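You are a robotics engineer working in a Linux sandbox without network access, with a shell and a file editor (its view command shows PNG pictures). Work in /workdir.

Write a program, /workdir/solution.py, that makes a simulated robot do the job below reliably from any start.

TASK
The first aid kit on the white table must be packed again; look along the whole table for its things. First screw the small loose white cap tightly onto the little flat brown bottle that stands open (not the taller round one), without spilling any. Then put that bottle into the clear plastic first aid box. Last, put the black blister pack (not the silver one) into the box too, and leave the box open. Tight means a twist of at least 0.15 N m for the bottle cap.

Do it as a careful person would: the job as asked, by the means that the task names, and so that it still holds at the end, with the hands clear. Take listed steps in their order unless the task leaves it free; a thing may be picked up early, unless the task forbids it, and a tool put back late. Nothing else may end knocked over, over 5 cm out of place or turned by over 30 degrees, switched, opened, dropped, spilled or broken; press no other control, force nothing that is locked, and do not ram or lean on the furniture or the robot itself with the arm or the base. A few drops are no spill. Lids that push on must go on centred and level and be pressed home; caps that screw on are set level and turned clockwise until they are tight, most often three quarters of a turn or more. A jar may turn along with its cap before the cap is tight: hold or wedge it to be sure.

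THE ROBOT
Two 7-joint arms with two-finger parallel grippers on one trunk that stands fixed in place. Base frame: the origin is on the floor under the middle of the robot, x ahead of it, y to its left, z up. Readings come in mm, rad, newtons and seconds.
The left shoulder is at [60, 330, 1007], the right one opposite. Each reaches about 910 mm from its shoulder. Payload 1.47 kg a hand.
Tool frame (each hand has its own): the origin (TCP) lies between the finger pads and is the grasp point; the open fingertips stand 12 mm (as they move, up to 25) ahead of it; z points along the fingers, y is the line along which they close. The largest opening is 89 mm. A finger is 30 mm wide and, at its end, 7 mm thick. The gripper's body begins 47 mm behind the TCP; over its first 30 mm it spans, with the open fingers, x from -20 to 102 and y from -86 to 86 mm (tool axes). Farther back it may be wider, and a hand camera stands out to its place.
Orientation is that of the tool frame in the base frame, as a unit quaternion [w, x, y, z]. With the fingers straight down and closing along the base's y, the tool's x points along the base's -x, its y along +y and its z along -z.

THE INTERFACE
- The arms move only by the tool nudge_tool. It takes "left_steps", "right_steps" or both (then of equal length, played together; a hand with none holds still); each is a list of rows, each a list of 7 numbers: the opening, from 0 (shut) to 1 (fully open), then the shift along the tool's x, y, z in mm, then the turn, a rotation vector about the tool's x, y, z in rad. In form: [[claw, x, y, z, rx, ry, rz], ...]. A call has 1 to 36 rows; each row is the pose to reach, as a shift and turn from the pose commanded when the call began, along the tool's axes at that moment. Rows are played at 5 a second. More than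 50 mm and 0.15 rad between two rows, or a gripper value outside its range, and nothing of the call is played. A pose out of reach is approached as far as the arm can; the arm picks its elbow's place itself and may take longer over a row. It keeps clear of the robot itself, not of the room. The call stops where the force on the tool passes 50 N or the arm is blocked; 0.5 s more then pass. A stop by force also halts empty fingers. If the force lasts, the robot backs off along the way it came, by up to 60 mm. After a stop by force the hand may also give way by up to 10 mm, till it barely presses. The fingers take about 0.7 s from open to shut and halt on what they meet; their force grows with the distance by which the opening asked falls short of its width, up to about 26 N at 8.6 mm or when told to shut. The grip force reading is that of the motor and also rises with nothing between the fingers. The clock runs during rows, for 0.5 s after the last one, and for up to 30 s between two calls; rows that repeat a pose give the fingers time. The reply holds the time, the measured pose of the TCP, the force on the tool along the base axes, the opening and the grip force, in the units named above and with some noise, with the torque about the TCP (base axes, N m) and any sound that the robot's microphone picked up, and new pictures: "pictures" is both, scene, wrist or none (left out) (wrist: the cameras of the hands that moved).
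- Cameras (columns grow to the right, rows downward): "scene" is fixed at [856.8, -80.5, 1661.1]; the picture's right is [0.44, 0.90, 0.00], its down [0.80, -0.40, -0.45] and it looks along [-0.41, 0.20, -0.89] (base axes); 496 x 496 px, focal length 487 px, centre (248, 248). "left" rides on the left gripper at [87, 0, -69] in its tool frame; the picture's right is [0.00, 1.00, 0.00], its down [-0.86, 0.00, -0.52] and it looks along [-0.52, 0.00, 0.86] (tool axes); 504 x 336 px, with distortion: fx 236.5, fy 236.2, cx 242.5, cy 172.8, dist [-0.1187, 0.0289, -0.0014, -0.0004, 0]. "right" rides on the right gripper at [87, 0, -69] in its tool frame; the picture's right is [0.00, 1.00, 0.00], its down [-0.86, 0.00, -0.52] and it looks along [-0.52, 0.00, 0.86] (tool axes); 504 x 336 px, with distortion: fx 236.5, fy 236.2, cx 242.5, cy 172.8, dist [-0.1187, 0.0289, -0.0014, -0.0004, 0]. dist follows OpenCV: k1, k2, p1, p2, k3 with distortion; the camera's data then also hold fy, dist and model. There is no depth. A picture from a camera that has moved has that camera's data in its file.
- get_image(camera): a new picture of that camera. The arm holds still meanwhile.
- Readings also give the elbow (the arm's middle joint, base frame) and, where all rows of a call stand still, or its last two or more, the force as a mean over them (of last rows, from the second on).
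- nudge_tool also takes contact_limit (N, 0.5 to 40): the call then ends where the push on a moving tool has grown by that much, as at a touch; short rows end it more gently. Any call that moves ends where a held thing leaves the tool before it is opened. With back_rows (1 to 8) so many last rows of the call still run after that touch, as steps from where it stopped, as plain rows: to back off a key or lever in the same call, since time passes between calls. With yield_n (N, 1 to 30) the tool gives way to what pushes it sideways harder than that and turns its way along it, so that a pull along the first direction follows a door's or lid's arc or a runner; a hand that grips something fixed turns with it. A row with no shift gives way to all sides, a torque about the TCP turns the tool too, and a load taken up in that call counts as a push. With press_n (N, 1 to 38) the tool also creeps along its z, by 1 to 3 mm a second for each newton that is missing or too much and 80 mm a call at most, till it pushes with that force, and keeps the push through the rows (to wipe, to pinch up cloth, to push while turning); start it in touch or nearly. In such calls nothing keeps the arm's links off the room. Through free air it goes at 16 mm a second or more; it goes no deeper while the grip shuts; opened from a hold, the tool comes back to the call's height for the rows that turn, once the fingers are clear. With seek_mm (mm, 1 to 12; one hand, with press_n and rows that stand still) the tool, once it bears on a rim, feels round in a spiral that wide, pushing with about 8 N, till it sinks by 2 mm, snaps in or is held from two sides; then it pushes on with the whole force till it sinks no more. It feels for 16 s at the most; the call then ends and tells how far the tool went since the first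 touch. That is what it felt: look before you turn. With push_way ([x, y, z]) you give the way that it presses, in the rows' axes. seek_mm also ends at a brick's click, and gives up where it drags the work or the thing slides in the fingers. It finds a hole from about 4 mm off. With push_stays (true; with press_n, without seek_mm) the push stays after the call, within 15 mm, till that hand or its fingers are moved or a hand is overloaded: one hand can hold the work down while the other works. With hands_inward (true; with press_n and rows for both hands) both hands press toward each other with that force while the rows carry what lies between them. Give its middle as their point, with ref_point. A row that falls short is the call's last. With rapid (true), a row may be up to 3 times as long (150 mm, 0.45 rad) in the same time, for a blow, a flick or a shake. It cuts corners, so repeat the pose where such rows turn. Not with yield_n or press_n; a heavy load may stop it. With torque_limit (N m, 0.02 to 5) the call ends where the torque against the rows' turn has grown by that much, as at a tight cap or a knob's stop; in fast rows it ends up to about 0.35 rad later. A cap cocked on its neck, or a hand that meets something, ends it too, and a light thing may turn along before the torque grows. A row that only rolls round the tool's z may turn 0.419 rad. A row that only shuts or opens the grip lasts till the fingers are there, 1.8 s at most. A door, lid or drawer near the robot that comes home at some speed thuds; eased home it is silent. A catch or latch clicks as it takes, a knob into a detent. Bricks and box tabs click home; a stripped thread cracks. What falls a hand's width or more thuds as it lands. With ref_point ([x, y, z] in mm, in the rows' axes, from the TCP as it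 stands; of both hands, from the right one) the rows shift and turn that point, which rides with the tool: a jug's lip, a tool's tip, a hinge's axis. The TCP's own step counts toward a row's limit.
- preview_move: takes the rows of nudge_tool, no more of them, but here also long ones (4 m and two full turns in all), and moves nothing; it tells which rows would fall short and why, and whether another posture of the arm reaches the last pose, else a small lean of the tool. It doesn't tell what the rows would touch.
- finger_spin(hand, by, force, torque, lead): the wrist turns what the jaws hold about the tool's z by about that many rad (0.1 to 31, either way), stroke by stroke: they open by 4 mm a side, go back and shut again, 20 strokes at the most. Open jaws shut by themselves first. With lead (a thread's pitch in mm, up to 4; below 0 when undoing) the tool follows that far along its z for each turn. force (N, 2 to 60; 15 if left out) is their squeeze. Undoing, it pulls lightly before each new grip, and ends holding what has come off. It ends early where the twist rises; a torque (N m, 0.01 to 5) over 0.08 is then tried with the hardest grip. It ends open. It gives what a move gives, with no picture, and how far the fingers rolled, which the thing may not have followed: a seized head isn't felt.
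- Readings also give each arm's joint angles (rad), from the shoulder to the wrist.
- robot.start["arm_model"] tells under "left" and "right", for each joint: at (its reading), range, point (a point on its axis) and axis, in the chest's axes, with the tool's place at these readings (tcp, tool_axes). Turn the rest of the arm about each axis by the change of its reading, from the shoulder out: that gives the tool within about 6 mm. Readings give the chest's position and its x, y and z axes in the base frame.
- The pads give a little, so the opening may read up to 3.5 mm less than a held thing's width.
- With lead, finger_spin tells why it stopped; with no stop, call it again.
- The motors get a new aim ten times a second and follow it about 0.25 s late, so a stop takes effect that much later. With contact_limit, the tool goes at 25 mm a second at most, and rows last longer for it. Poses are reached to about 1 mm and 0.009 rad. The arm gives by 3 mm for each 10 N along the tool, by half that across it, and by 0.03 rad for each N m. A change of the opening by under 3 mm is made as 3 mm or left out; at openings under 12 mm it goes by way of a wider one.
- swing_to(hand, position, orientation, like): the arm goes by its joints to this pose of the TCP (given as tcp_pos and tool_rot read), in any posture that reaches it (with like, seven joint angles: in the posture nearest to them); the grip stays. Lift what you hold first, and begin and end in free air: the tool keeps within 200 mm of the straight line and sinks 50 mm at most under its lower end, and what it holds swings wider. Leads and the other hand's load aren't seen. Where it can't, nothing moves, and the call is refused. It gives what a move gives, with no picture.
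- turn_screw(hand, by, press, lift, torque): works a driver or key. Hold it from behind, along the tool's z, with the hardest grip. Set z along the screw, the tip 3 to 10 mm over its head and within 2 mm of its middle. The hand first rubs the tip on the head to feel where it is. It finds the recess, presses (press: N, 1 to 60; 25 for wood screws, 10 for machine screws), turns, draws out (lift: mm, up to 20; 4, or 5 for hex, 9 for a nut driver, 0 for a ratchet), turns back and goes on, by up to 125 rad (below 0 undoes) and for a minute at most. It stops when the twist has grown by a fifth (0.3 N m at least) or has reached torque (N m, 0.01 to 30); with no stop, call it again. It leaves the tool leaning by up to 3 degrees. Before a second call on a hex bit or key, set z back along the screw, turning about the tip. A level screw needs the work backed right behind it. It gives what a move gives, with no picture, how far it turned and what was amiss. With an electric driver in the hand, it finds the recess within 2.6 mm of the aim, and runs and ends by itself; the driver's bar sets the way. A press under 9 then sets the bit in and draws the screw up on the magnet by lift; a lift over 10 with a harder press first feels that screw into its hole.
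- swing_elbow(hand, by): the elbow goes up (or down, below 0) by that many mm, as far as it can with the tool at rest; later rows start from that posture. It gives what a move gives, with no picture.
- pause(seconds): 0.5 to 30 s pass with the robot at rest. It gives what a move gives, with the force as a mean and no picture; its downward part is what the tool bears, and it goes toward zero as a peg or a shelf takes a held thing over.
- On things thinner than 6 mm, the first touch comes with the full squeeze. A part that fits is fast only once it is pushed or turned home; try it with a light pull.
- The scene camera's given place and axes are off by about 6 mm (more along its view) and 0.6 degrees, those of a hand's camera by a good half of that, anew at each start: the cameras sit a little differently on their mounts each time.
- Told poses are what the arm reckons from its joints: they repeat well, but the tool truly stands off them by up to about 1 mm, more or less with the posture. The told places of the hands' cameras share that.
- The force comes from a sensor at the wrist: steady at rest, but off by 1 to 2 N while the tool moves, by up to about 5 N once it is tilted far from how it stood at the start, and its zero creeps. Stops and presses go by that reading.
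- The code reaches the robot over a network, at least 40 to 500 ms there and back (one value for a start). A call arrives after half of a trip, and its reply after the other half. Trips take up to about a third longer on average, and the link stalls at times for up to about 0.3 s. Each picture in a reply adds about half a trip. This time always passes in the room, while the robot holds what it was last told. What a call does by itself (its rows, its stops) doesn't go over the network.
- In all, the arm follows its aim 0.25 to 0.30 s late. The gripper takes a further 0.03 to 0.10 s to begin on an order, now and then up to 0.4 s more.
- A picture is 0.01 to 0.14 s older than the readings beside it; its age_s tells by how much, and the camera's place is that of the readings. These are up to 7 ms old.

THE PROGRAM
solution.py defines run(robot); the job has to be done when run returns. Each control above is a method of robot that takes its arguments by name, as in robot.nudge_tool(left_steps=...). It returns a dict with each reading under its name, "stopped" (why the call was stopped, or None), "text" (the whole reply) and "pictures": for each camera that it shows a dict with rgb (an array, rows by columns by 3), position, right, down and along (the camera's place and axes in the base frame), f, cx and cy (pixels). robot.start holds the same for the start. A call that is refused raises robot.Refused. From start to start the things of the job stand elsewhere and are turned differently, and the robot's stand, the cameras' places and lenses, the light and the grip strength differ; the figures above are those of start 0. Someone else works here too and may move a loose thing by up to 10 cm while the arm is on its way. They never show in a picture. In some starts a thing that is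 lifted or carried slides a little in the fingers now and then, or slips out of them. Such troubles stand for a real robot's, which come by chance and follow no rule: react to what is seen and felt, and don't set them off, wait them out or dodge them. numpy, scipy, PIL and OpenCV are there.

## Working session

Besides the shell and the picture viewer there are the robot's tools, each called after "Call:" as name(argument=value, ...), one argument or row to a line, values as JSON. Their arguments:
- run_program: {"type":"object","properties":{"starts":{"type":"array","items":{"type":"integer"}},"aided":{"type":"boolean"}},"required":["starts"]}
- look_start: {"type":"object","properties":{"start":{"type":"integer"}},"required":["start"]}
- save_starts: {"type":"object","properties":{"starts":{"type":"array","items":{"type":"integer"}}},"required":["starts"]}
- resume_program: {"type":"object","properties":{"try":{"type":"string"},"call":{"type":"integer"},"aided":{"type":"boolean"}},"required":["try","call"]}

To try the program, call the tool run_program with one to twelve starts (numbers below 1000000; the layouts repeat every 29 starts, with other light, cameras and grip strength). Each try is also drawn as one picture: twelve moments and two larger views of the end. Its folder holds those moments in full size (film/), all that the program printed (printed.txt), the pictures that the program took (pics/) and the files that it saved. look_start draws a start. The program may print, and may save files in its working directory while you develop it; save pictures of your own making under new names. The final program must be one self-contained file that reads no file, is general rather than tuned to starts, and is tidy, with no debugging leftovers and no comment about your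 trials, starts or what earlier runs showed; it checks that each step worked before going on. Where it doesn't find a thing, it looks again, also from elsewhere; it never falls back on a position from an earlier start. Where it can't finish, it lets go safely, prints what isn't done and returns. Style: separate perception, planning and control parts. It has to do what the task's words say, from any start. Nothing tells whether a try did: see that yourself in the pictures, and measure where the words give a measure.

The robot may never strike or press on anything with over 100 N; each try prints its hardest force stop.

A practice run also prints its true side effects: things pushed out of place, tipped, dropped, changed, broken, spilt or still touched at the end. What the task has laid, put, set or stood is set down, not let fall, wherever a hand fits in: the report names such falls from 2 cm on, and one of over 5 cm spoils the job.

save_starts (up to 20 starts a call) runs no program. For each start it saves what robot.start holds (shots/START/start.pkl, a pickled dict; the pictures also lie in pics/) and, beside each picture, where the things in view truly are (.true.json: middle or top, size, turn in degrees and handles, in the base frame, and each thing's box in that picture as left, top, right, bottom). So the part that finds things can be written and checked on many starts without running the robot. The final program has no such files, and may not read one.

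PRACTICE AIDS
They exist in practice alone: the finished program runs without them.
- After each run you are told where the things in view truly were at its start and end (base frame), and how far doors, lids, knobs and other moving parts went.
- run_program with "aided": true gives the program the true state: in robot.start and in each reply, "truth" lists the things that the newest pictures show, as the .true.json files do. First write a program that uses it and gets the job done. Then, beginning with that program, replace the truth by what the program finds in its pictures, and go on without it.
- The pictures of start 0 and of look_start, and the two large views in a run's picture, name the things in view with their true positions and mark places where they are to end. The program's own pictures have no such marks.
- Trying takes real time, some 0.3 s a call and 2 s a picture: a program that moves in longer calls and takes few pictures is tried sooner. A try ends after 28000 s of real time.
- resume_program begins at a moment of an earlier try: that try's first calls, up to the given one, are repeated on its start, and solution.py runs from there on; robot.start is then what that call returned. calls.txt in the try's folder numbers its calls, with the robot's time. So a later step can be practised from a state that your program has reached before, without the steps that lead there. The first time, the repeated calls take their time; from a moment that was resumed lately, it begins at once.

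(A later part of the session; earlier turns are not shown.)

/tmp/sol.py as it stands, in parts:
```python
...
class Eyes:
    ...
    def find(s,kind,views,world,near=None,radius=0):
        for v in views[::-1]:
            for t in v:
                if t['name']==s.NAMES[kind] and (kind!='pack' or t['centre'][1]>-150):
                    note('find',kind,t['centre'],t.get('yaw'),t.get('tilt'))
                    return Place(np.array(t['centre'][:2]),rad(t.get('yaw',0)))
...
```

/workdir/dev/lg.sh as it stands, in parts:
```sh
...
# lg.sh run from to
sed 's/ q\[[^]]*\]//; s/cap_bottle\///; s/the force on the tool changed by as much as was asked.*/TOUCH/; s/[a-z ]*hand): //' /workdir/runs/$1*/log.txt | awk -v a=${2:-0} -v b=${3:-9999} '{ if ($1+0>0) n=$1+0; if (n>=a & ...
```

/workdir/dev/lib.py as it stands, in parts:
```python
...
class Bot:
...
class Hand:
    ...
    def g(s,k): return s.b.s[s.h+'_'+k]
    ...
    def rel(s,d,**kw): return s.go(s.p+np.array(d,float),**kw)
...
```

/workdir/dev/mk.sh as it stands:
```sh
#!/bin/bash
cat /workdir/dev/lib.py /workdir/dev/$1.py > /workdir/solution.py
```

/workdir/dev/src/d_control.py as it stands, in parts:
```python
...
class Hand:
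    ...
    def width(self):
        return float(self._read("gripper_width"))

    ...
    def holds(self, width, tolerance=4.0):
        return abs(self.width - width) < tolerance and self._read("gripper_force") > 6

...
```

Call:
run_program(
  starts=[1,2,3,5,8,9,10,16,20,21,23,28],
  aided=true,
)

```text
start 1: the program ran to its end; ended at 198 s after 122 calls; force stops 0; side effects: blister pack was dropped, not set down; blister pack was let fall 12 cm into its place; picture: runs/022_start1/film.png
truly, at the start (base frame, mm): antiseptic bottle middle [540.0, -3.0, 773.0], turned 58.0 degrees; first aid box middle [686.0, 261.0, 770.0], turned 1.0 degrees; blister pack middle [533.0, 423.0, 732.0], turned -47.0 degrees; bottle cap middle [560.0, -60.0, 737.0], turned 0.0 degrees; contents list middle [535.0, -295.0, 731.0], its own corners [[488.0, -372.0, 730.0], [593.0, -365.0, 730.0], [582.0, -218.0, 730.0], [478.0, -225.0, 731.0]], 100% lying open
truly, at the end (base frame, mm): antiseptic bottle middle [675.0, 190.0, 779.0], turned 91.0 degrees; first aid box middle [686.0, 261.0, 770.0], turned 1.0 degrees; blister pack middle [492.0, 364.0, 733.0], turned -100.0 degrees; gauze bandage middle [644.0, 267.0, 751.0]; cotton wool roll middle [687.0, 338.0, 753.0]; bottle cap middle [675.0, 190.0, 819.0], turned -8.0 degrees; first aid lid middle [686.0, 260.0, 736.0], turned -179.0 degrees; surgical tape roll middle [639.0, 180.0, 757.0], turned 90.0 degrees; wipe sachet middle [794.0, 357.0, 732.0]; contents list middle [535.0, -295.0, 731.0], its own corners [[488.0, -372.0, 730.0], [593.0, -365.0, 730.0], [582.0, -218.0, 730.0], [478.0, -225.0, 731.0]], 100% lying open; rubber stamp middle [500.0, -475.0, 769.0], turned 80.0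 degrees; lid middle [605.0, -540.0, 859.0], turned 80.0 degrees; burn gel sachet middle [848.0, 330.0, 732.0]; plaster strip middle [818.0, 222.0, 731.0], its own corners [[775.0, 156.0, 731.0], [861.0, 156.0, 731.0], [861.0, 288.0, 731.0], [775.0, 288.0, 730.0]], 100% lying open; hand gel pump bottle middle [510.0, -565.0, 818.0], turned 100.0 degrees; crepe bandage middle [730.0, 98.0, 750.0]
truly, parts that move: Monday lid turns from 0 (shut) to 125 (open) degrees: -0 at the start, -0 to -0 on the way, -0 at the end; tweezer arm turns from 0 (shut) to 2 (open) degrees: -0 at the start, -0 to -0 on the way, -0 at the end; Tuesday lid turns from 0 (shut) to 125 (open) degrees: -0 at the start, -0 to -0 on the way, -0 at the end; Wednesday lid turns from 0 (shut) to 125 (open) degrees: -0 at the start, -0 to -0 on the way, -0 at the end; Thursday lid turns from 0 (shut) to 125 (open) degrees: -0 at the start, -0 to -0 on the way, -0 at the end; Friday lid turns from 0 (shut) to 125 (open) degrees: -0 at the start, -0 to -0 on the way, -0 at the end; Saturday lid turns from 0 (shut) to 125 (open) degrees: -0 at the start, -0 to -0 on the way, -0 at the end; Sunday lid turns from 0 (shut) to 125 (open) degrees: -0 at the start, -0 to -0 on the way, -0 at the end
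The cap is tight: 0.23 N m after 351 degrees.
FAILED Setback('the black blister pack slipped out of the fingers')

start 2: the program ran to its end; ended at 174 s after 94 calls; force stops 0; side effects: none; picture: runs/022_start2/film.png
truly, at the start (base frame, mm): antiseptic bottle middle [536.0, 169.0, 773.0], turned -73.0 degrees; first aid box middle [736.0, 211.0, 770.0], turned 1.0 degrees; blister pack middle [716.0, 421.0, 732.0], turned 146.0 degrees; bottle cap middle [610.0, -110.0, 737.0], turned 0.0 degrees; contents list middle [585.0, -345.0, 731.0], its own corners [[538.0, -422.0, 730.0], [643.0, -415.0, 730.0], [632.0, -268.0, 730.0], [528.0, -275.0, 731.0]], 100% lying open; surgical tape roll middle [689.0, 130.0, 757.0], turned 90.0 degrees; blister pack middle [695.0, -310.0, 732.0], turned 14.0 degrees
truly, at the end (base frame, mm): antiseptic bottle middle [559.0, -18.0, 773.0], turned -52.0 degrees; first aid box middle [736.0, 211.0, 770.0], turned 1.0 degrees; blister pack middle [716.0, 421.0, 732.0], turned 146.0 degrees; bottle cap middle [559.0, -18.0, 813.0], turned 7.0 degrees; surgical tape roll middle [689.0, 130.0, 757.0], turned 90.0 degrees; crepe bandage middle [780.0, 48.0, 750.0]; gauze bandage middle [694.0, 217.0, 751.0]; contents list middle [585.0, -345.0, 731.0], its own corners [[538.0, -422.0, 730.0], [643.0, -415.0, 730.0], [632.0, -268.0, 730.0], [528.0, -275.0, 731.0]], 100% lying open; first aid lid middle [736.0, 210.0, 736.0], turned -179.0 degrees; rubber stamp middle [550.0, -525.0, 769.0], turned 80.0 degrees; hand gel pump bottle middle [560.0, -615.0, 818.0], turned 100.0 degrees; cotton wool roll middle [737.0, 288.0, 753.0]; plaster strip middle [868.0, 172.0, 731.0], its own corners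 [[825.0, 106.0, 731.0], [911.0, 106.0, 731.0], [911.0, 238.0, 731.0], [825.0, 238.0, 730.0]], 100% lying open; gauze swab middle [893.0, 136.0, 732.0], its own corners [[868.0, 93.0, 734.0], [936.0, 112.0, 731.0], [917.0, 179.0, 732.0], [850.0, 160.0, 732.0]], 100% lying open; clear plastic bag middle [893.0, 168.0, 732.0]
truly, parts that move: tweezer arm turns from 0 (shut) to 2 (open) degrees: -0 at the start, -0 to -0 on the way, -0 at the end; Monday lid turns from 0 (shut) to 125 (open) degrees: -0 at the start, -0 to -0 on the way, -0 at the end; Tuesday lid turns from 0 (shut) to 125 (open) degrees: -0 at the start, -0 to -0 on the way, -0 at the end; Wednesday lid turns from 0 (shut) to 125 (open) degrees: -0 at the start, -0 to -0 on the way, -0 at the end; Thursday lid turns from 0 (shut) to 125 (open) degrees: -0 at the start, -0 to -0 on the way, -0 at the end; Friday lid turns from 0 (shut) to 125 (open) degrees: -0 at the start, -0 to -0 on the way, -0 at the end; Saturday lid turns from 0 (shut) to 125 (open) degrees: -0 at the start, -0 to -0 on the way, -0 at the end; hand gel pump bottle pump slides from 0 (shut) to 13 (open) mm: -0 at the start, -0 to -0 on the way, -0 at the end
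The cap is tight: 0.23 N m after 351 degrees.
FAILED Setback('the flat brown bottle slipped out of the fingers')

start 3: the program ran to its end; ended at 239 s after 129 calls; force stops 0; side effects: blister pack was dropped, not set down; blister pack was let fall 11 cm into its place; picture: runs/022_start3/film.png
truly, at the start (base frame, mm): antiseptic bottle middle [552.0, -126.0, 773.0], turned -121.0 degrees; first aid box middle [736.0, 211.0, 770.0], turned 1.0 degrees; blister pack middle [590.0, 397.0, 732.0], turned 82.0 degrees; bottle cap middle [610.0, -110.0, 737.0], turned 0.0 degrees; contents list middle [585.0, -345.0, 731.0], its own corners [[538.0, -422.0, 730.0], [643.0, -415.0, 730.0], [632.0, -268.0, 730.0], [528.0, -275.0, 731.0]], 100% lying open; blister pack middle [695.0, -310.0, 732.0], turned 14.0 degrees
truly, at the end (base frame, mm): antiseptic bottle middle [725.0, 138.0, 779.0], turned -90.0 degrees; first aid box middle [736.0, 211.0, 770.0], turned 1.0 degrees; blister pack middle [606.0, 277.0, 732.0], turned 174.0 degrees; cotton wool roll middle [737.0, 288.0, 753.0]; bottle cap middle [725.0, 138.0, 819.0], turned -27.0 degrees; first aid lid middle [736.0, 211.0, 736.0], turned -179.0 degrees; surgical tape roll middle [689.0, 130.0, 757.0], turned 90.0 degrees; wipe sachet middle [844.0, 307.0, 732.0]; plaster strip middle [868.0, 172.0, 731.0], its own corners [[825.0, 106.0, 731.0], [911.0, 106.0, 731.0], [911.0, 238.0, 731.0], [825.0, 238.0, 730.0]], 100% lying open; burn gel sachet middle [898.0, 280.0, 732.0]; crepe bandage middle [780.0, 48.0, 750.0]; clear plastic bag middle [893.0, 168.0, 732.0]; gauze swab middle [893.0, 136.0, 732.0], its own corners [[868.0, 93.0, 734.0], [936.0, 112.0,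 731.0], [917.0, 179.0, 732.0], [850.0, 160.0, 732.0]], 100% lying open; contents list middle [585.0, -345.0, 731.0], its own corners [[538.0, -422.0, 730.0], [643.0, -415.0, 730.0], [632.0, -268.0, 730.0], [528.0, -275.0, 731.0]], 100% lying open; rubber stamp middle [550.0, -525.0, 769.0], turned 80.0 degrees; hand gel pump bottle middle [560.0, -615.0, 818.0], turned 100.0 degrees
truly, parts that move: Monday lid turns from 0 (shut) to 125 (open) degrees: -0 at the start, -0 to -0 on the way, -0 at the end; tweezer arm turns from 0 (shut) to 2 (open) degrees: -0 at the start, -0 to -0 on the way, -0 at the end; Tuesday lid turns from 0 (shut) to 125 (open) degrees: -0 at the start, -0 to -0 on the way, -0 at the end; Wednesday lid turns from 0 (shut) to 125 (open) degrees: -0 at the start, -0 to -0 on the way, -0 at the end; Thursday lid turns from 0 (shut) to 125 (open) degrees: -0 at the start, -0 to -0 on the way, -0 at the end; Friday lid turns from 0 (shut) to 125 (open) degrees: -0 at the start, -0 to -0 on the way, -0 at the end; Saturday lid turns from 0 (shut) to 125 (open) degrees: -0 at the start, -0 to -0 on the way, -0 at the end
The cap is tight: 0.24 N m after 353 degrees.
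FAILED Setback('the black blister pack slipped out of the fingers')

start 5: the program ran to its end; ended at 164 s after 92 calls; force stops 0; side effects: none; picture: runs/022_start5/film.png
truly, at the start (base frame, mm): antiseptic bottle middle [531.0, 176.0, 773.0], turned 154.0 degrees; first aid box middle [686.0, 211.0, 770.0], turned 1.0 degrees; blister pack middle [525.0, 262.0, 732.0], turned -150.0 degrees; bottle cap middle [560.0, -110.0, 737.0], turned 0.0 degrees; gauze bandage middle [644.0, 217.0, 751.0]; cotton wool roll middle [687.0, 288.0, 753.0]; surgical tape roll middle [639.0, 130.0, 757.0], turned 90.0 degrees; first aid lid middle [686.0, 210.0, 736.0], turned -179.0 degrees; crepe bandage middle [730.0, 48.0, 750.0]; contents list middle [535.0, -345.0, 731.0], its own corners [[488.0, -422.0, 730.0], [593.0, -415.0, 730.0], [582.0, -268.0, 730.0], [478.0, -275.0, 731.0]], 100% lying open; wipe sachet middle [794.0, 307.0, 732.0]; blister pack middle [645.0, -310.0, 732.0], turned 14.0 degrees
truly, at the end (base frame, mm): antiseptic bottle middle [556.0, -78.0, 756.0], turned -74.0 degrees; first aid box middle [686.0, 211.0, 770.0], turned 1.0 degrees; blister pack middle [525.0, 262.0, 732.0], turned -150.0 degrees; bottle cap middle [564.0, -117.0, 756.0], turned 11.0 degrees; surgical tape roll middle [639.0, 130.0, 757.0], turned 90.0 degrees; crepe bandage middle [730.0, 48.0, 750.0]; gauze bandage middle [644.0, 217.0, 751.0]; contents list middle [535.0, -345.0, 731.0], its own corners [[488.0, -422.0, 730.0], [593.0, -415.0, 730.0], [582.0, -268.0, 730.0], [478.0, -275.0, 731.0]], 100% lying open; first aid lid middle [686.0, 210.0, 736.0], turned -179.0 degrees; rubber stamp middle [500.0, -525.0, 769.0],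 turned 80.0 degrees; blister pack middle [645.0, -310.0, 732.0], turned 14.0 degrees; cotton wool roll middle [687.0, 288.0, 753.0]; hand gel pump bottle middle [510.0, -615.0, 818.0], turned 100.0 degrees; inspection card middle [605.0, -485.0, 730.0], its own corners [[552.0, -528.0, 730.0], [662.0, -522.0, 730.0], [658.0, -442.0, 730.0], [548.0, -448.0, 730.0]], 100% lying open; plaster strip middle [818.0, 172.0, 731.0], its own corners [[775.0, 106.0, 731.0], [861.0, 106.0, 731.0], [861.0, 238.0, 731.0], [775.0, 238.0, 730.0]], 100% lying open; gauze swab middle [843.0, 136.0, 732.0], its own corners [[818.0, 93.0, 734.0], [886.0, 112.0, 731.0], [867.0, 179.0, 732.0], [800.0, 160.0, 732.0]], 100% lying open
truly, parts that move: Monday lid turns from 0 (shut) to 125 (open) degrees: -0 at the start, -0 to -0 on the way, -0 at the end; Tuesday lid turns from 0 (shut) to 125 (open) degrees: -0 at the start, -0 to -0 on the way, -0 at the end; tweezer arm turns from 0 (shut) to 2 (open) degrees: -0 at the start, -0 to -0 on the way, -0 at the end; Wednesday lid turns from 0 (shut) to 125 (open) degrees: -0 at the start, -0 to -0 on the way, -0 at the end; Thursday lid turns from 0 (shut) to 125 (open) degrees: -0 at the start, -0 to -0 on the way, -0 at the end; Friday lid turns from 0 (shut) to 125 (open) degrees: -0 at the start, -0 to -0 on the way, -0 at the end; Saturday lid turns from 0 (shut) to 125 (open) degrees: -0 at the start, -0 to -0 on the way, -0 at the end; Sunday lid turns from 0 (shut) to 125 (open) degrees: -0 at the start, -0 to -0 on the way, -0 at the end
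The cap is tight: 0.23 N m after 350 degrees.
FAILED Setback('the flat brown bottle slipped out of the fingers')

start 8: the program ran to its end; ended at 263 s after 156 calls; force stops 0; side effects: none; picture: runs/022_start8/film.png
truly, at the start (base frame, mm): antiseptic bottle middle [599.0, 179.0, 773.0], turned 52.0 degrees; first aid box middle [786.0, 211.0, 770.0], turned 1.0 degrees; blister pack middle [686.0, 426.0, 732.0], turned -62.0 degrees; bottle cap middle [660.0, -110.0, 737.0], turned 0.0 degrees; surgical tape roll middle [739.0, 130.0, 757.0], turned 90.0 degrees; crepe bandage middle [830.0, 48.0, 750.0]; gauze bandage middle [744.0, 217.0, 751.0]; first aid lid middle [786.0, 210.0, 736.0], turned -179.0 degrees; contents list middle [635.0, -345.0, 731.0], its own corners [[588.0, -422.0, 730.0], [693.0, -415.0, 730.0], [682.0, -268.0, 730.0], [578.0, -275.0, 731.0]], 100% lying open
truly, at the end (base frame, mm): antiseptic bottle middle [774.0, 139.0, 779.0], turned 92.0 degrees; first aid box middle [786.0, 211.0, 770.0], turned 1.0 degrees; blister pack middle [815.0, 223.0, 738.0], turned -89.0 degrees; contents list middle [635.0, -345.0, 731.0], its own corners [[588.0, -422.0, 730.0], [693.0, -415.0, 730.0], [682.0, -268.0, 730.0], [578.0, -275.0, 731.0]], 100% lying open; blister pack middle [745.0, -310.0, 732.0], turned 14.0 degrees; gauze bandage middle [744.0, 217.0, 751.0]; bottle cap middle [774.0, 139.0, 819.0], turned -24.0 degrees; tweezer arm middle [757.0, -391.0, 735.0], turned to -0.0 degrees (shut 0.0, open 2.0); tweezers middle [750.0, -390.0, 732.0], turned 84.0 degrees; cotton wool roll middle [787.0, 288.0, 753.0]; surgical tape roll middle [739.0, 130.0, 757.0], turned 90.0 degrees
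truly, parts that move: Monday lid turns from 0 (shut) to 125 (open) degrees: -0 at the start, -0 to -0 on the way, -0 at the end; tweezer arm turns from 0 (shut) to 2 (open) degrees: -0 at the start, -0 to -0 on the way, -0 at the end; Tuesday lid turns from 0 (shut) to 125 (open) degrees: -0 at the start, -0 to -0 on the way, -0 at the end; Wednesday lid turns from 0 (shut) to 125 (open) degrees: -0 at the start, -0 to -0 on the way, -0 at the end; Thursday lid turns from 0 (shut) to 125 (open) degrees: -0 at the start, -0 to -0 on the way, -0 at the end; Friday lid turns from 0 (shut) to 125 (open) degrees: -0 at the start, -0 to -0 on the way, -0 at the end
The cap is tight: 0.23 N m after 352 degrees.

start 9: the program ran to its end; ended at 288 s after 146 calls; force stops 0; side effects: none; picture: runs/022_start9/film.png
truly, at the start (base frame, mm): antiseptic bottle middle [632.0, -173.0, 773.0], turned -13.0 degrees; first aid box middle [536.0, 211.0, 770.0], turned 1.0 degrees; blister pack middle [363.0, 403.0, 732.0], turned 61.0 degrees; hand gel pump bottle pump middle [362.0, -625.0, 928.0], slid to -0.0 (shut 0.0, open 13.0); lid middle [360.0, -720.0, 940.0], turned 100.0 degrees; lid middle [455.0, -590.0, 859.0], turned 80.0 degrees; hand gel pump bottle middle [360.0, -615.0, 818.0], turned 100.0 degrees; water bottle middle [360.0, -720.0, 836.0], turned 100.0 degrees; medicine bottle middle [455.0, -590.0, 798.0], turned 80.0 degrees; rubber stamp middle [350.0, -525.0, 769.0], turned 80.0 degrees; tumbler middle [450.0, -700.0, 776.0], turned 0.0 degrees; surgical tape roll middle [489.0, 130.0, 757.0], turned 90.0 degrees; inspection card middle [455.0, -485.0, 730.0], its own corners [[402.0, -528.0, 730.0], [512.0, -522.0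, 730.0], [508.0, -442.0, 730.0], [398.0, -448.0, 730.0]], 100% lying open; gauze bandage middle [494.0, 217.0, 751.0]; digital thermometer middle [612.0, -629.0, 736.0], turned 2.0 degrees; cotton wool roll middle [537.0, 288.0, 753.0]
truly, at the end (base frame, mm): antiseptic bottle middle [525.0, 139.0, 779.0], turned -89.0 degrees; first aid box middle [536.0, 211.0, 770.0], turned 1.0 degrees; blister pack middle [560.0, 206.0, 738.0], turned 0.0 degrees; bottle cap middle [525.0, 139.0, 819.0], turned 2.0 degrees; cotton wool roll middle [537.0, 288.0, 753.0]; contents list middle [385.0, -345.0, 731.0], its own corners [[338.0, -422.0, 730.0], [443.0, -415.0, 730.0], [432.0, -268.0, 730.0], [328.0, -275.0, 731.0]], 100% lying open; blister pack middle [495.0, -310.0, 732.0], turned 14.0 degrees; gauze bandage middle [494.0, 217.0, 751.0]; Monday lid middle [572.0, -322.0, 754.0], turned to -0.0 degrees (shut 0.0, open 125.0); tweezer arm middle [507.0, -391.0, 735.0], turned to -0.0 degrees (shut 0.0, open 2.0); tweezers middle [500.0, -390.0, 732.0], turned 84.0 degrees; lid middle [455.0, -590.0, 859.0], turned 80.0 degrees; Tuesday lid middle [598.0, -321.0, 754.0], turned to -0.0 degrees (shut 0.0, open 125.0); hand gel pump bottle pump middle [362.0, -625.0, 928.0], slid to -0.0 (shut 0.0, open 13.0); first aid lid middle [536.0, 210.0, 736.0], turned -179.0 degrees; Wednesday lid middle [624.0, -320.0, 754.0], turned to -0.0 degrees (shut 0.0, open 125.0)
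truly, parts that move: hand gel pump bottle pump slides from 0 (shut) to 13 (open) mm: -0 at the start, -0 to -0 on the way, -0 at the end; Monday lid turns from 0 (shut) to 125 (open) degrees: -0 at the start, -0 to -0 on the way, -0 at the end; Tuesday lid turns from 0 (shut) to 125 (open) degrees: -0 at the start, -0 to -0 on the way, -0 at the end; Wednesday lid turns from 0 (shut) to 125 (open) degrees: -0 at the start, -0 to -0 on the way, -0 at the end; Thursday lid turns from 0 (shut) to 125 (open) degrees: -0 at the start, -0 to -0 on the way, -0 at the end; Friday lid turns from 0 (shut) to 125 (open) degrees: -0 at the start, -0 to -0 on the way, -0 at the end; Saturday lid turns from 0 (shut) to 125 (open) degrees: -0 at the start, -0 to -0 on the way, -0 at the end; Sunday lid turns from 0 (shut) to 125 (open) degrees: -0 at the start, -0 to -0 on the way, -0 at the end
The cap is tight: 0.25 N m after 355 degrees.

start 10: the program ran to its end; ended at 213 s after 121 calls; force stops 0; side effects: blister pack was dropped, not set down; blister pack was let fall 5 cm into its place; picture: runs/022_start10/film.png
truly, at the start (base frame, mm): antiseptic bottle middle [589.0, 45.0, 773.0], turned 63.0 degrees; first aid box middle [786.0, 261.0, 770.0], turned 1.0 degrees; blister pack middle [686.0, 478.0, 732.0], turned -67.0 degrees
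truly, at the end (base frame, mm): antiseptic bottle middle [775.0, 190.0, 779.0], turned 91.0 degrees; first aid box middle [786.0, 261.0, 770.0], turned 1.0 degrees; blister pack middle [688.0, 482.0, 732.0], turned -66.0 degrees; cotton wool roll middle [787.0, 338.0, 753.0]; gauze bandage middle [744.0, 267.0, 751.0]; first aid lid middle [786.0, 260.0, 736.0], turned -179.0 degrees; wipe sachet middle [894.0, 357.0, 732.0]; bottle cap middle [775.0, 190.0, 819.0], turned -28.0 degrees; surgical tape roll middle [739.0, 180.0, 757.0], turned 90.0 degrees; burn gel sachet middle [948.0, 330.0, 732.0]; rubber stamp middle [600.0, -475.0, 769.0], turned 80.0 degrees; contents list middle [635.0, -295.0, 731.0], its own corners [[588.0, -372.0, 730.0], [693.0, -365.0, 730.0], [682.0, -218.0, 730.0], [578.0, -225.0, 731.0]], 100% lying open; plaster strip middle [918.0, 222.0, 731.0], its own corners [[875.0, 156.0, 731.0], [961.0, 156.0, 731.0], [961.0, 288.0, 731.0], [875.0, 288.0, 730.0]], 100% lying open; hand gel pump bottle middle [610.0, -565.0, 818.0], turned 100.0 degrees; clear plastic bag middle [943.0, 218.0, 732.0]; gauze swab middle [943.0, 186.0, 732.0], its own corners [[918.0, 143.0, 734.0], [986.0, 162.0, 731.0], [967.0, 229.0, 732.0], [900.0, 210.0, 732.0]], 100% lying open
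truly, parts that move: tweezer arm turns from 0 (shut) to 2 (open) degrees: -0 at the start, -0 to -0 on the way, -0 at the end; Monday lid turns from 0 (shut) to 125 (open) degrees: -0 at the start, -0 to -0 on the way, -0 at the end; Tuesday lid turns from 0 (shut) to 125 (open) degrees: -0 at the start, -0 to -0 on the way, -0 at the end; Wednesday lid turns from 0 (shut) to 125 (open) degrees: -0 at the start, -0 to -0 on the way, -0 at the end; Thursday lid turns from 0 (shut) to 125 (open) degrees: -0 at the start, -0 to -0 on the way, -0 at the end; Friday lid turns from 0 (shut) to 125 (open) degrees: -0 at the start, -0 to -0 on the way, -0 at the end; Saturday lid turns from 0 (shut) to 125 (open) degrees: -0 at the start, -0 to -0 on the way, -0 at the end
The cap is tight: 0.26 N m after 355 degrees.
FAILED Setback('the black blister pack slipped out of the fingers')

start 16: the program ran to its end; ended at 40 s after 22 calls; force stops 0; side effects: antiseptic bottle is still touched; picture: runs/022_start16/film.png
truly, at the start (base frame, mm): antiseptic bottle middle [749.0, 31.0, 773.0], turned 121.0 degrees; first aid box middle [786.0, 211.0, 770.0], turned 1.0 degrees; blister pack middle [623.0, 302.0, 732.0], turned 176.0 degrees; gauze bandage middle [744.0, 217.0, 751.0]; surgical tape roll middle [739.0, 130.0, 757.0], turned 90.0 degrees
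truly, at the end (base frame, mm): antiseptic bottle middle [598.0, -20.0, 775.0], turned 119.0 degrees; first aid box middle [786.0, 211.0, 770.0], turned 1.0 degrees; blister pack middle [623.0, 302.0, 732.0], turned 176.0 degrees; bottle cap middle [660.0, -110.0, 737.0], turned 0.0 degrees; surgical tape roll middle [739.0, 130.0, 757.0], turned 90.0 degrees; crepe bandage middle [830.0, 48.0, 750.0]; gauze bandage middle [744.0, 217.0, 751.0]; first aid lid middle [786.0, 210.0, 736.0], turned -179.0 degrees; contents list middle [635.0, -345.0, 731.0], its own corners [[588.0, -422.0, 730.0], [693.0, -415.0, 730.0], [682.0, -268.0, 730.0], [578.0, -275.0, 731.0]], 100% lying open; blister pack middle [745.0, -310.0, 732.0], turned 14.0 degrees; hand gel pump bottle pump middle [612.0, -625.0, 928.0], slid to -0.0 (shut 0.0, open 13.0); rubber stamp middle [600.0, -525.0, 769.0], turned 80.0 degrees; cotton wool roll middle [787.0, 288.0, 753.0]; Monday lid middle [822.0, -322.0, 754.0], turned to -0.0 degrees (shut 0.0, open 125.0); plaster strip middle [918.0, 172.0, 731.0], its own corners [[875.0, 106.0, 731.0], [961.0, 106.0, 731.0], [961.0, 238.0, 731.0], [875.0, 238.0, 730.0]], 100% lying open; gauze swab middle [943.0, 136.0, 732.0], its own corners [[918.0, 93.0, 734.0], [986.0, 112.0, 731.0], [967.0, 179.0, 732.0], [900.0, 160.0, 732.0]], 100% lying open
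truly, parts that move: Monday lid turns from 0 (shut) to 125 (open) degrees: -0 at the start, -0 to -0 on the way, -0 at the end; tweezer arm turns from 0 (shut) to 2 (open) degrees: -0 at the start, -0 to -0 on the way, -0 at the end; Tuesday lid turns from 0 (shut) to 125 (open) degrees: -0 at the start, -0 to -0 on the way, -0 at the end; Wednesday lid turns from 0 (shut) to 125 (open) degrees: -0 at the start, -0 to -0 on the way, -0 at the end; Thursday lid turns from 0 (shut) to 125 (open) degrees: -0 at the start, -0 to -0 on the way, -0 at the end; Friday lid turns from 0 (shut) to 125 (open) degrees: -0 at the start, -0 to -0 on the way, -0 at the end; hand gel pump bottle pump slides from 0 (shut) to 13 (open) mm: -0 at the start, -0 to -0 on the way, -0 at the end
FAILED Setback('the flat brown bottle slipped out of the fingers')

start 20: the program ran to its end; ended at 313 s after 148 calls; force stops 1, the hardest at 50 N; side effects: none; picture: runs/022_start20/film.png
truly, at the start (base frame, mm): antiseptic bottle middle [612.0, 219.0, 773.0], turned 109.0 degrees; first aid box middle [736.0, 261.0, 770.0], turned 1.0 degrees; blister pack middle [625.0, 451.0, 732.0], turned -67.0 degrees; bottle cap middle [610.0, -60.0, 737.0], turned 0.0 degrees; surgical tape roll middle [689.0, 180.0, 757.0], turned 90.0 degrees; contents list middle [585.0, -295.0, 731.0], its own corners [[538.0, -372.0, 730.0], [643.0, -365.0, 730.0], [632.0, -218.0, 730.0], [528.0, -225.0, 731.0]], 100% lying open; crepe bandage middle [780.0, 98.0, 750.0]; blister pack middle [695.0, -260.0, 732.0], turned 14.0 degrees
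truly, at the end (base frame, mm): antiseptic bottle middle [725.0, 191.0, 779.0], turned 91.0 degrees; first aid box middle [736.0, 261.0, 770.0], turned 1.0 degrees; blister pack middle [765.0, 271.0, 738.0], turned -179.0 degrees; rubber stamp middle [550.0, -475.0, 769.0], turned 80.0 degrees; contents list middle [585.0, -295.0, 731.0], its own corners [[538.0, -372.0, 730.0], [643.0, -365.0, 730.0], [632.0, -218.0, 730.0], [528.0, -225.0, 731.0]], 100% lying open; hand gel pump bottle middle [560.0, -565.0, 818.0], turned 100.0 degrees; bottle cap middle [725.0, 191.0, 819.0], turned -29.0 degrees; gauze bandage middle [694.0, 267.0, 751.0]; surgical tape roll middle [689.0, 180.0, 757.0], turned 90.0 degrees; blister pack middle [695.0, -260.0, 732.0], turned 14.0 degrees; cotton wool roll middle [737.0, 338.0, 753.0]; first aid lid middle [736.0, 260.0, 736.0], turned -179.0 degrees
truly, parts that move: tweezer arm turns from 0 (shut) to 2 (open) degrees: -0 at the start, -0 to -0 on the way, -0 at the end; Monday lid turns from 0 (shut) to 125 (open) degrees: -0 at the start, -0 to -0 on the way, -0 at the end; Tuesday lid turns from 0 (shut) to 125 (open) degrees: -0 at the start, -0 to -0 on the way, -0 at the end; Wednesday lid turns from 0 (shut) to 125 (open) degrees: -0 at the start, -0 to -0 on the way, -0 at the end; Thursday lid turns from 0 (shut) to 125 (open) degrees: -0 at the start, -0 to -0 on the way, -0 at the end; Friday lid turns from 0 (shut) to 125 (open) degrees: -0 at the start, -0 to -0 on the way, -0 at the end; Saturday lid turns from 0 (shut) to 125 (open) degrees: -0 at the start, -0 to -0 on the way, -0 at the end; Sunday lid turns from 0 (shut) to 125 (open) degrees: -0 at the start, -0 to -0 on the way, -0 at the end
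The cap is tight: 0.28 N m after 356 degrees.

start 21: the program ran to its end; ended at 28 s after 22 calls; force stops 0; side effects: none; picture: runs/022_start21/film.png
truly, at the start (base frame, mm): antiseptic bottle middle [784.0, -26.0, 773.0], turned -120.0 degrees; first aid box middle [736.0, 211.0, 770.0], turned 1.0 degrees; blister pack middle [581.0, 305.0, 732.0], turned 138.0 degrees; surgical tape roll middle [689.0, 130.0, 757.0], turned 90.0 degrees; gauze bandage middle [694.0, 217.0, 751.0]; bottle cap middle [610.0, -110.0, 737.0], turned 0.0 degrees; first aid lid middle [736.0, 210.0, 736.0], turned -179.0 degrees; cotton wool roll middle [737.0, 288.0, 753.0]
truly, at the end (base frame, mm): antiseptic bottle middle [769.0, -22.0, 774.0], turned -112.0 degrees; first aid box middle [736.0, 211.0, 770.0], turned 1.0 degrees; blister pack middle [581.0, 305.0, 732.0], turned 138.0 degrees; crepe bandage middle [780.0, 48.0, 750.0]; surgical tape roll middle [689.0, 130.0, 757.0], turned 90.0 degrees; bottle cap middle [610.0, -110.0, 737.0], turned 0.0 degrees; gauze swab middle [893.0, 136.0, 732.0], its own corners [[868.0, 93.0, 734.0], [936.0, 112.0, 731.0], [917.0, 179.0, 732.0], [850.0, 160.0, 732.0]], 100% lying open; first aid lid middle [736.0, 210.0, 736.0], turned -179.0 degrees; gauze bandage middle [694.0, 217.0, 751.0]; plaster strip middle [868.0, 172.0, 731.0], its own corners [[825.0, 106.0, 731.0], [911.0, 106.0, 731.0], [911.0, 238.0, 731.0], [825.0, 238.0, 730.0]], 100% lying open; clear plastic bag middle [893.0, 168.0, 732.0]; blister pack middle [695.0, -310.0, 732.0], turned 14.0 degrees; Monday lid middle [772.0, -322.0, 754.0], turned to -0.0 degrees (shut 0.0, open 125.0); Tuesday lid middle [798.0,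 -321.0, 754.0], turned to -0.0 degrees (shut 0.0, open 125.0); cotton wool roll middle [737.0, 288.0, 753.0]; Wednesday lid middle [824.0, -320.0, 754.0], turned to -0.0 degrees (shut 0.0, open 125.0)
truly, parts that move: Monday lid turns from 0 (shut) to 125 (open) degrees: -0 at the start, -0 to -0 on the way, -0 at the end; tweezer arm turns from 0 (shut) to 2 (open) degrees: -0 at the start, -0 to -0 on the way, -0 at the end; Tuesday lid turns from 0 (shut) to 125 (open) degrees: -0 at the start, -0 to -0 on the way, -0 at the end; Wednesday lid turns from 0 (shut) to 125 (open) degrees: -0 at the start, -0 to -0 on the way, -0 at the end; Thursday lid turns from 0 (shut) to 125 (open) degrees: -0 at the start, -0 to -0 on the way, -0 at the end; Friday lid turns from 0 (shut) to 125 (open) degrees: -0 at the start, -0 to -0 on the way, -0 at the end; Saturday lid turns from 0 (shut) to 125 (open) degrees: -0 at the start, -0 to -0 on the way, -0 at the end
FAILED Setback('the flat brown bottle slipped out of the fingers')

start 23: the program ran to its end; ended at 222 s after 134 calls; force stops 0; side effects: blister pack was dropped, not set down; blister pack was let fall 11 cm into its place; picture: runs/022_start23/film.png
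truly, at the start (base frame, mm): antiseptic bottle middle [671.0, -183.0, 773.0], turned 110.0 degrees; first aid box middle [736.0, 211.0, 770.0], turned 1.0 degrees; blister pack middle [761.0, 398.0, 732.0], turned -116.0 degrees; bottle cap middle [610.0, -110.0, 737.0], turned 0.0 degrees; surgical tape roll middle [689.0, 130.0, 757.0], turned 90.0 degrees; gauze bandage middle [694.0, 217.0, 751.0]; contents list middle [585.0, -345.0, 731.0], its own corners [[538.0, -422.0, 730.0], [643.0, -415.0, 730.0], [632.0, -268.0, 730.0], [528.0, -275.0, 731.0]], 100% lying open; cotton wool roll middle [737.0, 288.0, 753.0]; first aid lid middle [736.0, 210.0, 736.0], turned -179.0 degrees
truly, at the end (base frame, mm): antiseptic bottle middle [726.0, 139.0, 779.0], turned 91.0 degrees; first aid box middle [736.0, 211.0, 770.0], turned 1.0 degrees; blister pack middle [602.0, 322.0, 732.0], turned -104.0 degrees; cotton wool roll middle [737.0, 288.0, 753.0]; gauze bandage middle [694.0, 217.0, 751.0]; first aid lid middle [736.0, 210.0, 736.0], turned -179.0 degrees; bottle cap middle [726.0, 139.0, 819.0], turned -9.0 degrees; surgical tape roll middle [689.0, 130.0, 757.0], turned 90.0 degrees; wipe sachet middle [844.0, 307.0, 732.0]; burn gel sachet middle [898.0, 280.0, 732.0]; contents list middle [585.0, -345.0, 731.0], its own corners [[538.0, -422.0, 730.0], [643.0, -415.0, 730.0], [632.0, -268.0, 730.0], [528.0, -275.0, 731.0]], 100% lying open; plaster strip middle [868.0, 172.0, 731.0], its own corners [[825.0, 106.0, 731.0], [911.0, 106.0, 731.0], [911.0, 238.0, 731.0], [825.0, 238.0, 730.0]], 100% lying open; rubber stamp middle [550.0, -525.0, 769.0], turned 80.0 degrees; clear plastic bag middle [893.0, 168.0, 732.0]; crepe bandage middle [780.0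, 48.0, 750.0]; gauze swab middle [893.0, 136.0, 732.0], its own corners [[868.0, 93.0, 734.0], [936.0, 112.0, 731.0], [917.0, 179.0, 732.0], [850.0, 160.0, 732.0]], 100% lying open
truly, parts that move: Monday lid turns from 0 (shut) to 125 (open) degrees: -0 at the start, -0 to -0 on the way, -0 at the end; tweezer arm turns from 0 (shut) to 2 (open) degrees: -0 at the start, -0 to -0 on the way, -0 at the end; Tuesday lid turns from 0 (shut) to 125 (open) degrees: -0 at the start, -0 to -0 on the way, -0 at the end; Wednesday lid turns from 0 (shut) to 125 (open) degrees: -0 at the start, -0 to -0 on the way, -0 at the end; Thursday lid turns from 0 (shut) to 125 (open) degrees: -0 at the start, -0 to -0 on the way, -0 at the end; Friday lid turns from 0 (shut) to 125 (open) degrees: -0 at the start, -0 to -0 on the way, -0 at the end; Saturday lid turns from 0 (shut) to 125 (open) degrees: -0 at the start, -0 to -0 on the way, -0 at the end; hand gel pump bottle pump slides from 0 (shut) to 13 (open) mm: -0 at the start, -0 to -0 on the way, -0 at the end
The cap is tight: 0.23 N m after 351 degrees.
FAILED Setback('the black blister pack slipped out of the fingers')

start 28: the program ran to its end; ended at 171 s after 95 calls; force stops 0; side effects: none; picture: runs/022_start28/film.png
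truly, at the start (base frame, mm): antiseptic bottle middle [582.0, -232.0, 773.0], turned -155.0 degrees; first aid box middle [686.0, 211.0, 770.0], turned 1.0 degrees; blister pack middle [603.0, 391.0, 732.0], turned -141.0 degrees; surgical tape roll middle [639.0, 130.0, 757.0], turned 90.0 degrees; gauze bandage middle [644.0, 217.0, 751.0]; first aid lid middle [686.0, 210.0, 736.0], turned -179.0 degrees; cotton wool roll middle [687.0, 288.0, 753.0]; bottle cap middle [560.0, -110.0, 737.0], turned 0.0 degrees; crepe bandage middle [730.0, 48.0, 750.0]
truly, at the end (base frame, mm): antiseptic bottle middle [486.0, 45.0, 744.0], turned 38.0 degrees; first aid box middle [686.0, 211.0, 770.0], turned 1.0 degrees; blister pack middle [603.0, 391.0, 732.0], turned -141.0 degrees; bottle cap middle [461.0, 76.0, 744.0], turned -142.0 degrees; surgical tape roll middle [639.0, 130.0, 757.0], turned 90.0 degrees; crepe bandage middle [730.0, 48.0, 750.0]; gauze bandage middle [644.0, 217.0, 751.0]; contents list middle [535.0, -345.0, 731.0], its own corners [[488.0, -422.0, 730.0], [593.0, -415.0, 730.0], [582.0, -268.0, 730.0], [478.0, -275.0, 731.0]], 100% lying open; first aid lid middle [686.0, 210.0, 736.0], turned -179.0 degrees; rubber stamp middle [500.0, -525.0, 769.0], turned 80.0 degrees; cotton wool roll middle [687.0, 288.0, 753.0]; blister pack middle [645.0, -310.0, 732.0], turned 14.0 degrees; plaster strip middle [818.0, 172.0, 731.0], its own corners [[775.0, 106.0, 731.0], [861.0, 106.0, 731.0], [861.0, 238.0, 731.0], [775.0, 238.0, 730.0]], 100% lying open; tweezer arm middle [657.0, -391.0, 735.0], turned to -0.0 degrees (shut 0.0, open 2.0); gauze swab middle [843.0, 136.0, 732.0], its own corners [[818.0, 93.0, 734.0], [886.0, 112.0, 731.0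], [867.0, 179.0, 732.0], [800.0, 160.0, 732.0]], 100% lying open; hand gel pump bottle middle [510.0, -615.0, 818.0], turned 100.0 degrees
truly, parts that move: Monday lid turns from 0 (shut) to 125 (open) degrees: -0 at the start, -0 to -0 on the way, -0 at the end; Tuesday lid turns from 0 (shut) to 125 (open) degrees: -0 at the start, -0 to -0 on the way, -0 at the end; tweezer arm turns from 0 (shut) to 2 (open) degrees: -0 at the start, -0 to -0 on the way, -0 at the end; Wednesday lid turns from 0 (shut) to 125 (open) degrees: -0 at the start, -0 to -0 on the way, -0 at the end; Thursday lid turns from 0 (shut) to 125 (open) degrees: -0 at the start, -0 to -0 on the way, -0 at the end; Friday lid turns from 0 (shut) to 125 (open) degrees: -0 at the start, -0 to -0 on the way, -0 at the end; Saturday lid turns from 0 (shut) to 125 (open) degrees: -0 at the start, -0 to -0 on the way, -0 at the end; Sunday lid turns from 0 (shut) to 125 (open) degrees: -0 at the start, -0 to -0 on the way, -0 at the end
The cap is tight: 0.26 N m after 354 degrees.
FAILED Setback('the flat brown bottle slipped out of the fingers')
```

```bash
cd /workdir/runs; for i in 1 3 10 23 2 5 28 16 21; do echo == $i; n=$(grep -c '^[0-9]' 022_start$i/log.txt); sed 's/ q\[[^]]*\]//; s/cap_bottle\///; s/[a-z_]*\/transfer\///; s/the force on the tool changed by as much as was asked.*/TOUCH/; s/[a-z ]*hand): //; s/ e[-0-9]* / /' 022_start$i/log.txt | grep '^[0-9]' | tail -5 | cut -c1-170; done
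```

```text
== 1
118 190.9 l close_on/pinch/set_fingers [531.9,421.6,754.9] y43 t40 F[-0.2,-1.2,8.8] Tz-0.01 w63.2/24.3  
119 191.9 l close_on/pinch [531.8,421.9,754.9] y43 t40 F[-0.1,-1.2,9.5] Tz0.06 w63.6/24.7  
120 194.2 l carry [530.0,422.0,871.5] y43 t40 F[0.7,0.4,-0.8] Tz0.02 w63.6/24.3  
121 196.2 l carry [544.2,356.0,870.0] y43 t0 F[0.1,0.1,-0.4] Tz0.01 w63.6/23.9  
122 198.3 l carry [543.6,354.5,870.9] y1 t-0 F[0.0,-0.2,-0.3] Tz0.01 w53.0/0.0 e336the held thing left the tool; the commanded pose is now the measu ['heard: thud']
== 3
125 229.2 l close_on/pinch [551.9,343.0,756.5] y86 t33 F[0.8,-2.6,9.2] Tz0.07 w58.3/17.1  
126 231.4 l carry [548.9,346.6,870.8] y86 t33 F[0.4,0.3,-0.3] Tz0.03 w58.0/16.0  
127 233.3 l carry [552.5,355.6,871.1] y86 t-0 F[0.9,0.0,-0.1] Tz0.0 w58.0/16.2  
128 237.0 l carry [551.5,354.8,871.2] y1 t-0 F[0.7,0.0,-0.2] Tz0.0 w58.0/16.1  
129 239.2 l carry [674.6,280.6,873.1] y1 t12 F[0.8,0.1,-0.1] Tz0.0 w54.0/0.0 e327the held thing left the tool; the commanded pose is now the measu 
== 10
117 206.5 l close_on/pinch/set_fingers [684.1,481.6,752.3] y113 t27 F[0.3,-0.5,0.4] Tz0.02 w70.7/0.1  
118 208.0 l close_on/pinch/set_fingers [684.3,481.7,752.1] y113 t27 F[-2.4,-0.5,4.6] Tz-0.02 w71.0/1.6  
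119 209.7 l close_on/pinch/set_fingers [685.6,480.8,755.3] y113 t27 F[-2.4,-1.5,8.9] Tz-0.01 w57.7/18.0  
120 210.8 l close_on/pinch [685.3,481.1,755.3] y113 t27 F[-1.0,-2.7,6.6] Tz-0.01 w57.7/16.8  
121 212.6 l carry [682.4,482.1,845.2] y113 t27 F[-0.2,-0.3,-0.5] Tz-0.02 w54.9/0.1 e338the held thing left the tool; the commanded pose is now the measu 
== 23
130 215.6 l close_on/pinch/set_fingers [606.0,428.1,753.3] y66 t33 F[-2.0,-0.3,5.4] Tz0.0 w71.2/1.7  
131 217.0 l close_on/pinch/set_fingers [606.1,427.5,756.1] y66 t33 F[-1.9,-1.5,11.3] Tz0.03 w58.4/16.8  
132 218.0 l close_on/pinch [606.2,427.4,756.1] y66 t33 F[-1.9,-1.8,11.8] Tz0.09 w58.4/16.8  
133 220.0 l carry [603.5,430.6,870.5] y66 t33 F[0.2,-0.2,0.3] Tz0.01 w58.0/18.0  
134 221.8 l carry [611.7,354.7,871.0] y66 t-0 F[-0.2,0.5,0.2] Tz0.01 w54.8/0.1 e343the held thing left the tool; the commanded pose is now the measu 
== 2
90 166.5 l reach/move [557.1,-19.6,853.4] y-39 t-0 F[0.0,0.2,-0.1] Tz0.02 w48.3/0.0  
91 168.7 l close_on/move [557.3,-19.2,830.1] y-39 t-0 F[-0.2,0.3,-0.1] Tz0.01 w48.3/0.0  
92 170.4 l close_on/set_fingers [557.0,-18.2,831.5] y-39 t0 F[-0.1,0.2,-0.2] Tz0.01 w31.2/0.0  
93 172.1 l close_on/set_fingers [557.5,-19.0,831.6] y-39 t-0 F[-0.1,0.4,0.2] Tz0.01 w22.8/27.6  
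94 173.9 l carry [556.3,-18.7,918.0] y-39 t-0 F[-0.1,0.1,-0.3] Tz0.0 w0.0/20.9 e225the held thing left the tool; the commanded pose is now the measu 
== 5
88 157.3 l reach/move [540.4,-7.0,853.4] y-30 t-0 F[-0.1,-0.1,0.0] Tz-0.01 w48.3/0.0  
89 159.4 l close_on/move [541.3,-5.7,830.4] y-30 t0 F[0.0,0.0,0.0] Tz-0.01 w48.3/0.1  
90 160.9 l close_on/set_fingers [541.1,-5.7,831.1] y-30 t0 F[0.0,-0.1,0.1] Tz-0.01 w31.3/0.1  
91 162.4 l close_on/set_fingers [541.3,-5.6,831.2] y-30 t-0 F[0.1,0.2,0.3] Tz-0.01 w22.8/28.1  
92 164.2 l carry [540.7,-6.6,919.1] y-30 t0 F[-0.1,-0.1,-0.1] Tz-0.01 w0.0/21.2 e234the held thing left the tool; the commanded pose is now the measu 
== 28
91 164.9 l reach/move [553.8,-2.1,852.8] y-30 t-0 F[0.0,0.1,0.2] Tz0.0 w48.1/0.0  
92 166.9 l close_on/move [553.0,-2.1,831.3] y-30 t0 F[-0.1,-0.4,0.5] Tz0.0 w48.1/0.1  
93 168.3 l close_on/set_fingers [552.7,-1.8,830.5] y-30 t0 F[0.1,-0.2,0.5] Tz0.0 w31.2/0.0  
94 169.7 l close_on/set_fingers [552.9,-2.3,831.3] y-30 t0 F[-0.1,-0.1,0.2] Tz0.0 w22.9/27.5  
95 171.3 l carry [552.7,-1.7,918.3] y-30 t-0 F[-0.4,0.2,-0.1] Tz0.01 w0.0/21.7 e234the held thing left the tool; the commanded pose is now the measu 
== 16
18 30.0 l close_on/move [751.2,29.9,832.6] y-29 t12 F[-0.2,-0.1,0.0] Tz0.0 w48.4/0.1  
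19 31.6 l close_on/set_fingers [751.1,29.6,834.5] y-29 t12 F[-0.6,-0.2,0.1] Tz-0.01 w25.2/0.1  
20 33.3 l close_on/set_fingers [751.6,29.7,834.4] y-29 t12 F[-0.9,0.0,1.9] Tz-0.02 w16.8/27.7  
21 34.7 l carry [751.4,30.0,837.5] y-29 t12 F[-0.2,-0.1,-0.6] Tz-0.01 w16.8/28.5  
22 39.4 l carry [587.1,-22.8,841.6] y-30 t12 F[-0.2,0.1,0.5] Tz-0.02 w0.0/20.5 e223the held thing left the tool; the commanded pose is now the meas 
== 21
18 22.8 r close_on/move [781.8,-27.1,835.0] y30 t22 F[0.2,-0.5,-0.3] Tz0.0 w47.6/0.1  
19 24.2 r close_on/set_fingers [782.9,-27.4,835.0] y30 t22 F[0.3,-0.4,-0.6] Tz0.0 w24.7/0.1  
20 25.6 r close_on/set_fingers [781.7,-27.0,835.0] y30 t22 F[0.1,-0.3,-0.1] Tz-0.01 w16.9/21.5  
21 26.6 r carry [782.6,-26.8,839.2] y30 t22 F[-0.1,-0.8,-0.7] Tz0.01 w16.9/21.7  
22 28.2 r carry [729.8,-20.8,838.6] y46 t22 F[0.1,0.0,0.0] Tz-0.02 w0.0/17.7 e-248the held thing left the tool; the commanded pose is now the meas 
```

```bash
cd /workdir/dev; sed -n '90,96p' ../runs/022_start2/calls.txt | cut -c1-150; cat > e13.py <<'E'
def run(robot):
    b=Bot(robot); L=b.L; L.claw=0; L.yaw0=0; L.show=lambda t:None
    def st(tag=''):
        t=b.find('antiseptic bottle')[0]; print(b.s['t'],L.p,np.round(np.array(t['centre'])-L.p,0),t['yaw'],t['tilt'],L.g('gripper_width'),L.g('gripper_force'),(b.s['stopped'] or '')[20:60])
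    st()
    for k in range(14):
        L.rel([0,0,3 if k<4 else 8]); st()
        if L.g('gripper_width')<5: break
E
./mk.sh e13
```

```text
90 166.5 s nudge_tool
91 168.7 s nudge_tool
92 170.4 s nudge_tool
93 172.1 s nudge_tool
94 173.9 s nudge_tool
```

Call:
resume_program(
  try="022_start2",
  call=93,
  aided=true,
)

```text
start 2: the program ran to its end; ended at 183 s after 11 calls; force stops 0; side effects: antiseptic bottle on the floor; antiseptic bottle/cap on the floor; picture: runs/023_start2/film.png
truly, at the start (base frame, mm): antiseptic bottle middle [536.0, 169.0, 773.0], turned -73.0 degrees; first aid box middle [736.0, 211.0, 770.0], turned 1.0 degrees; blister pack middle [716.0, 421.0, 732.0], turned 146.0 degrees; bottle cap middle [610.0, -110.0, 737.0], turned 0.0 degrees; contents list middle [585.0, -345.0, 731.0], its own corners [[538.0, -422.0, 730.0], [643.0, -415.0, 730.0], [632.0, -268.0, 730.0], [528.0, -275.0, 731.0]], 100% lying open; surgical tape roll middle [689.0, 130.0, 757.0], turned 90.0 degrees; blister pack middle [695.0, -310.0, 732.0], turned 14.0 degrees
truly, at the end (base frame, mm): antiseptic bottle middle [352.0, 55.0, 50.0], turned 134.0 degrees; first aid box middle [736.0, 211.0, 770.0], turned 1.0 degrees; blister pack middle [716.0, 421.0, 732.0], turned 146.0 degrees; surgical tape roll middle [689.0, 130.0, 757.0], turned 90.0 degrees; crepe bandage middle [780.0, 48.0, 750.0]; gauze bandage middle [694.0, 217.0, 751.0]; contents list middle [585.0, -345.0, 731.0], its own corners [[538.0, -422.0, 730.0], [643.0, -415.0, 730.0], [632.0, -268.0, 730.0], [528.0, -275.0, 731.0]], 100% lying open; first aid lid middle [736.0, 210.0, 736.0], turned -179.0 degrees; rubber stamp middle [550.0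, -525.0, 769.0], turned 80.0 degrees; blister pack middle [695.0, -310.0, 732.0], turned 14.0 degrees; cotton wool roll middle [737.0, 288.0, 753.0]; hand gel pump bottle middle [560.0, -615.0, 818.0], turned 100.0 degrees; Monday lid middle [772.0, -322.0, 754.0], turned to -0.0 degrees (shut 0.0, open 125.0); plaster strip middle [868.0, 172.0, 731.0], its own corners [[825.0, 106.0, 731.0], [911.0, 106.0, 731.0], [911.0, 238.0, 731.0], [825.0, 238.0, 730.0]], 100% lying open; gauze swab middle [893.0, 136.0, 732.0], its own corners [[868.0, 93.0, 734.0], [936.0, 112.0, 731.0], [917.0, 179.0, 732.0], [850.0, 160.0, 732.0]], 100% lying open; Tuesday lid middle [798.0, -321.0, 754.0], turned to -0.0 degrees (shut 0.0, open 125.0)
truly, parts that move: Monday lid turns from 0 (shut) to 125 (open) degrees: -0 at the start, -0 to -0 on the way, -0 at the end; tweezer arm turns from 0 (shut) to 2 (open) degrees: -0 at the start, -0 to -0 on the way, -0 at the end; Tuesday lid turns from 0 (shut) to 125 (open) degrees: -0 at the start, -0 to -0 on the way, -0 at the end; Wednesday lid turns from 0 (shut) to 125 (open) degrees: -0 at the start, -0 to -0 on the way, -0 at the end; Thursday lid turns from 0 (shut) to 125 (open) degrees: -0 at the start, -0 to -0 on the way, -0 at the end; Friday lid turns from 0 (shut) to 125 (open) degrees: -0 at the start, -0 to -0 on the way, -0 at the end; Saturday lid turns from 0 (shut) to 125 (open) degrees: -0 at the start, -0 to -0 on the way, -0 at the end
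172.1 [557.4 -19.1 831.5] [ -0.  -1. -58.] -54.0 1 22.8 28.1 
173.2 [557.2 -19.2 833.1] [ -0.  -1. -58.] -54.0 1 22.8 27.5 
174.2 [557.3 -18.9 836.9] [ -0.  -0. -58.] -54.0 1 22.8 27.8 
175.2 [557.3 -19.1 840.2] [ -0.  -1. -58.] -54.0 1 22.8 28.5 
176.3 [557.1 -18.9 842.8] [ -0.  -0. -58.] -54.0 1 22.8 27.7 
177.3 [557.1 -19.6 850.9] [ -0.  -0. -58.] -54.0 1 22.8 28.3 
178.3 [557.1 -18.8 858.8] [  1.  -0. -64.] -54.0 0 22.8 0.3 
179.4 [556.8 -18.5 866.5] [  1.   0. -70.] -53.0 1 22.4 27.9 
180.5 [557.1 -19.1 874.5] [ -0.   0. -70.] -53.0 0 22.4 28.0 
181.5 [556.9 -19.1 882.7] [  0.   0. -70.] -53.0 0 22.4 28.1 
182.5 [556.9 -19.6 890.7] [  0.  -0. -81.] -53.0 1 22.4 0.1 
183.3 [557.4 -19.5 893.6] [-163.  -32. -841.] -122.0 111 0.0 20.6 ft hand): the held thing left the tool;
```

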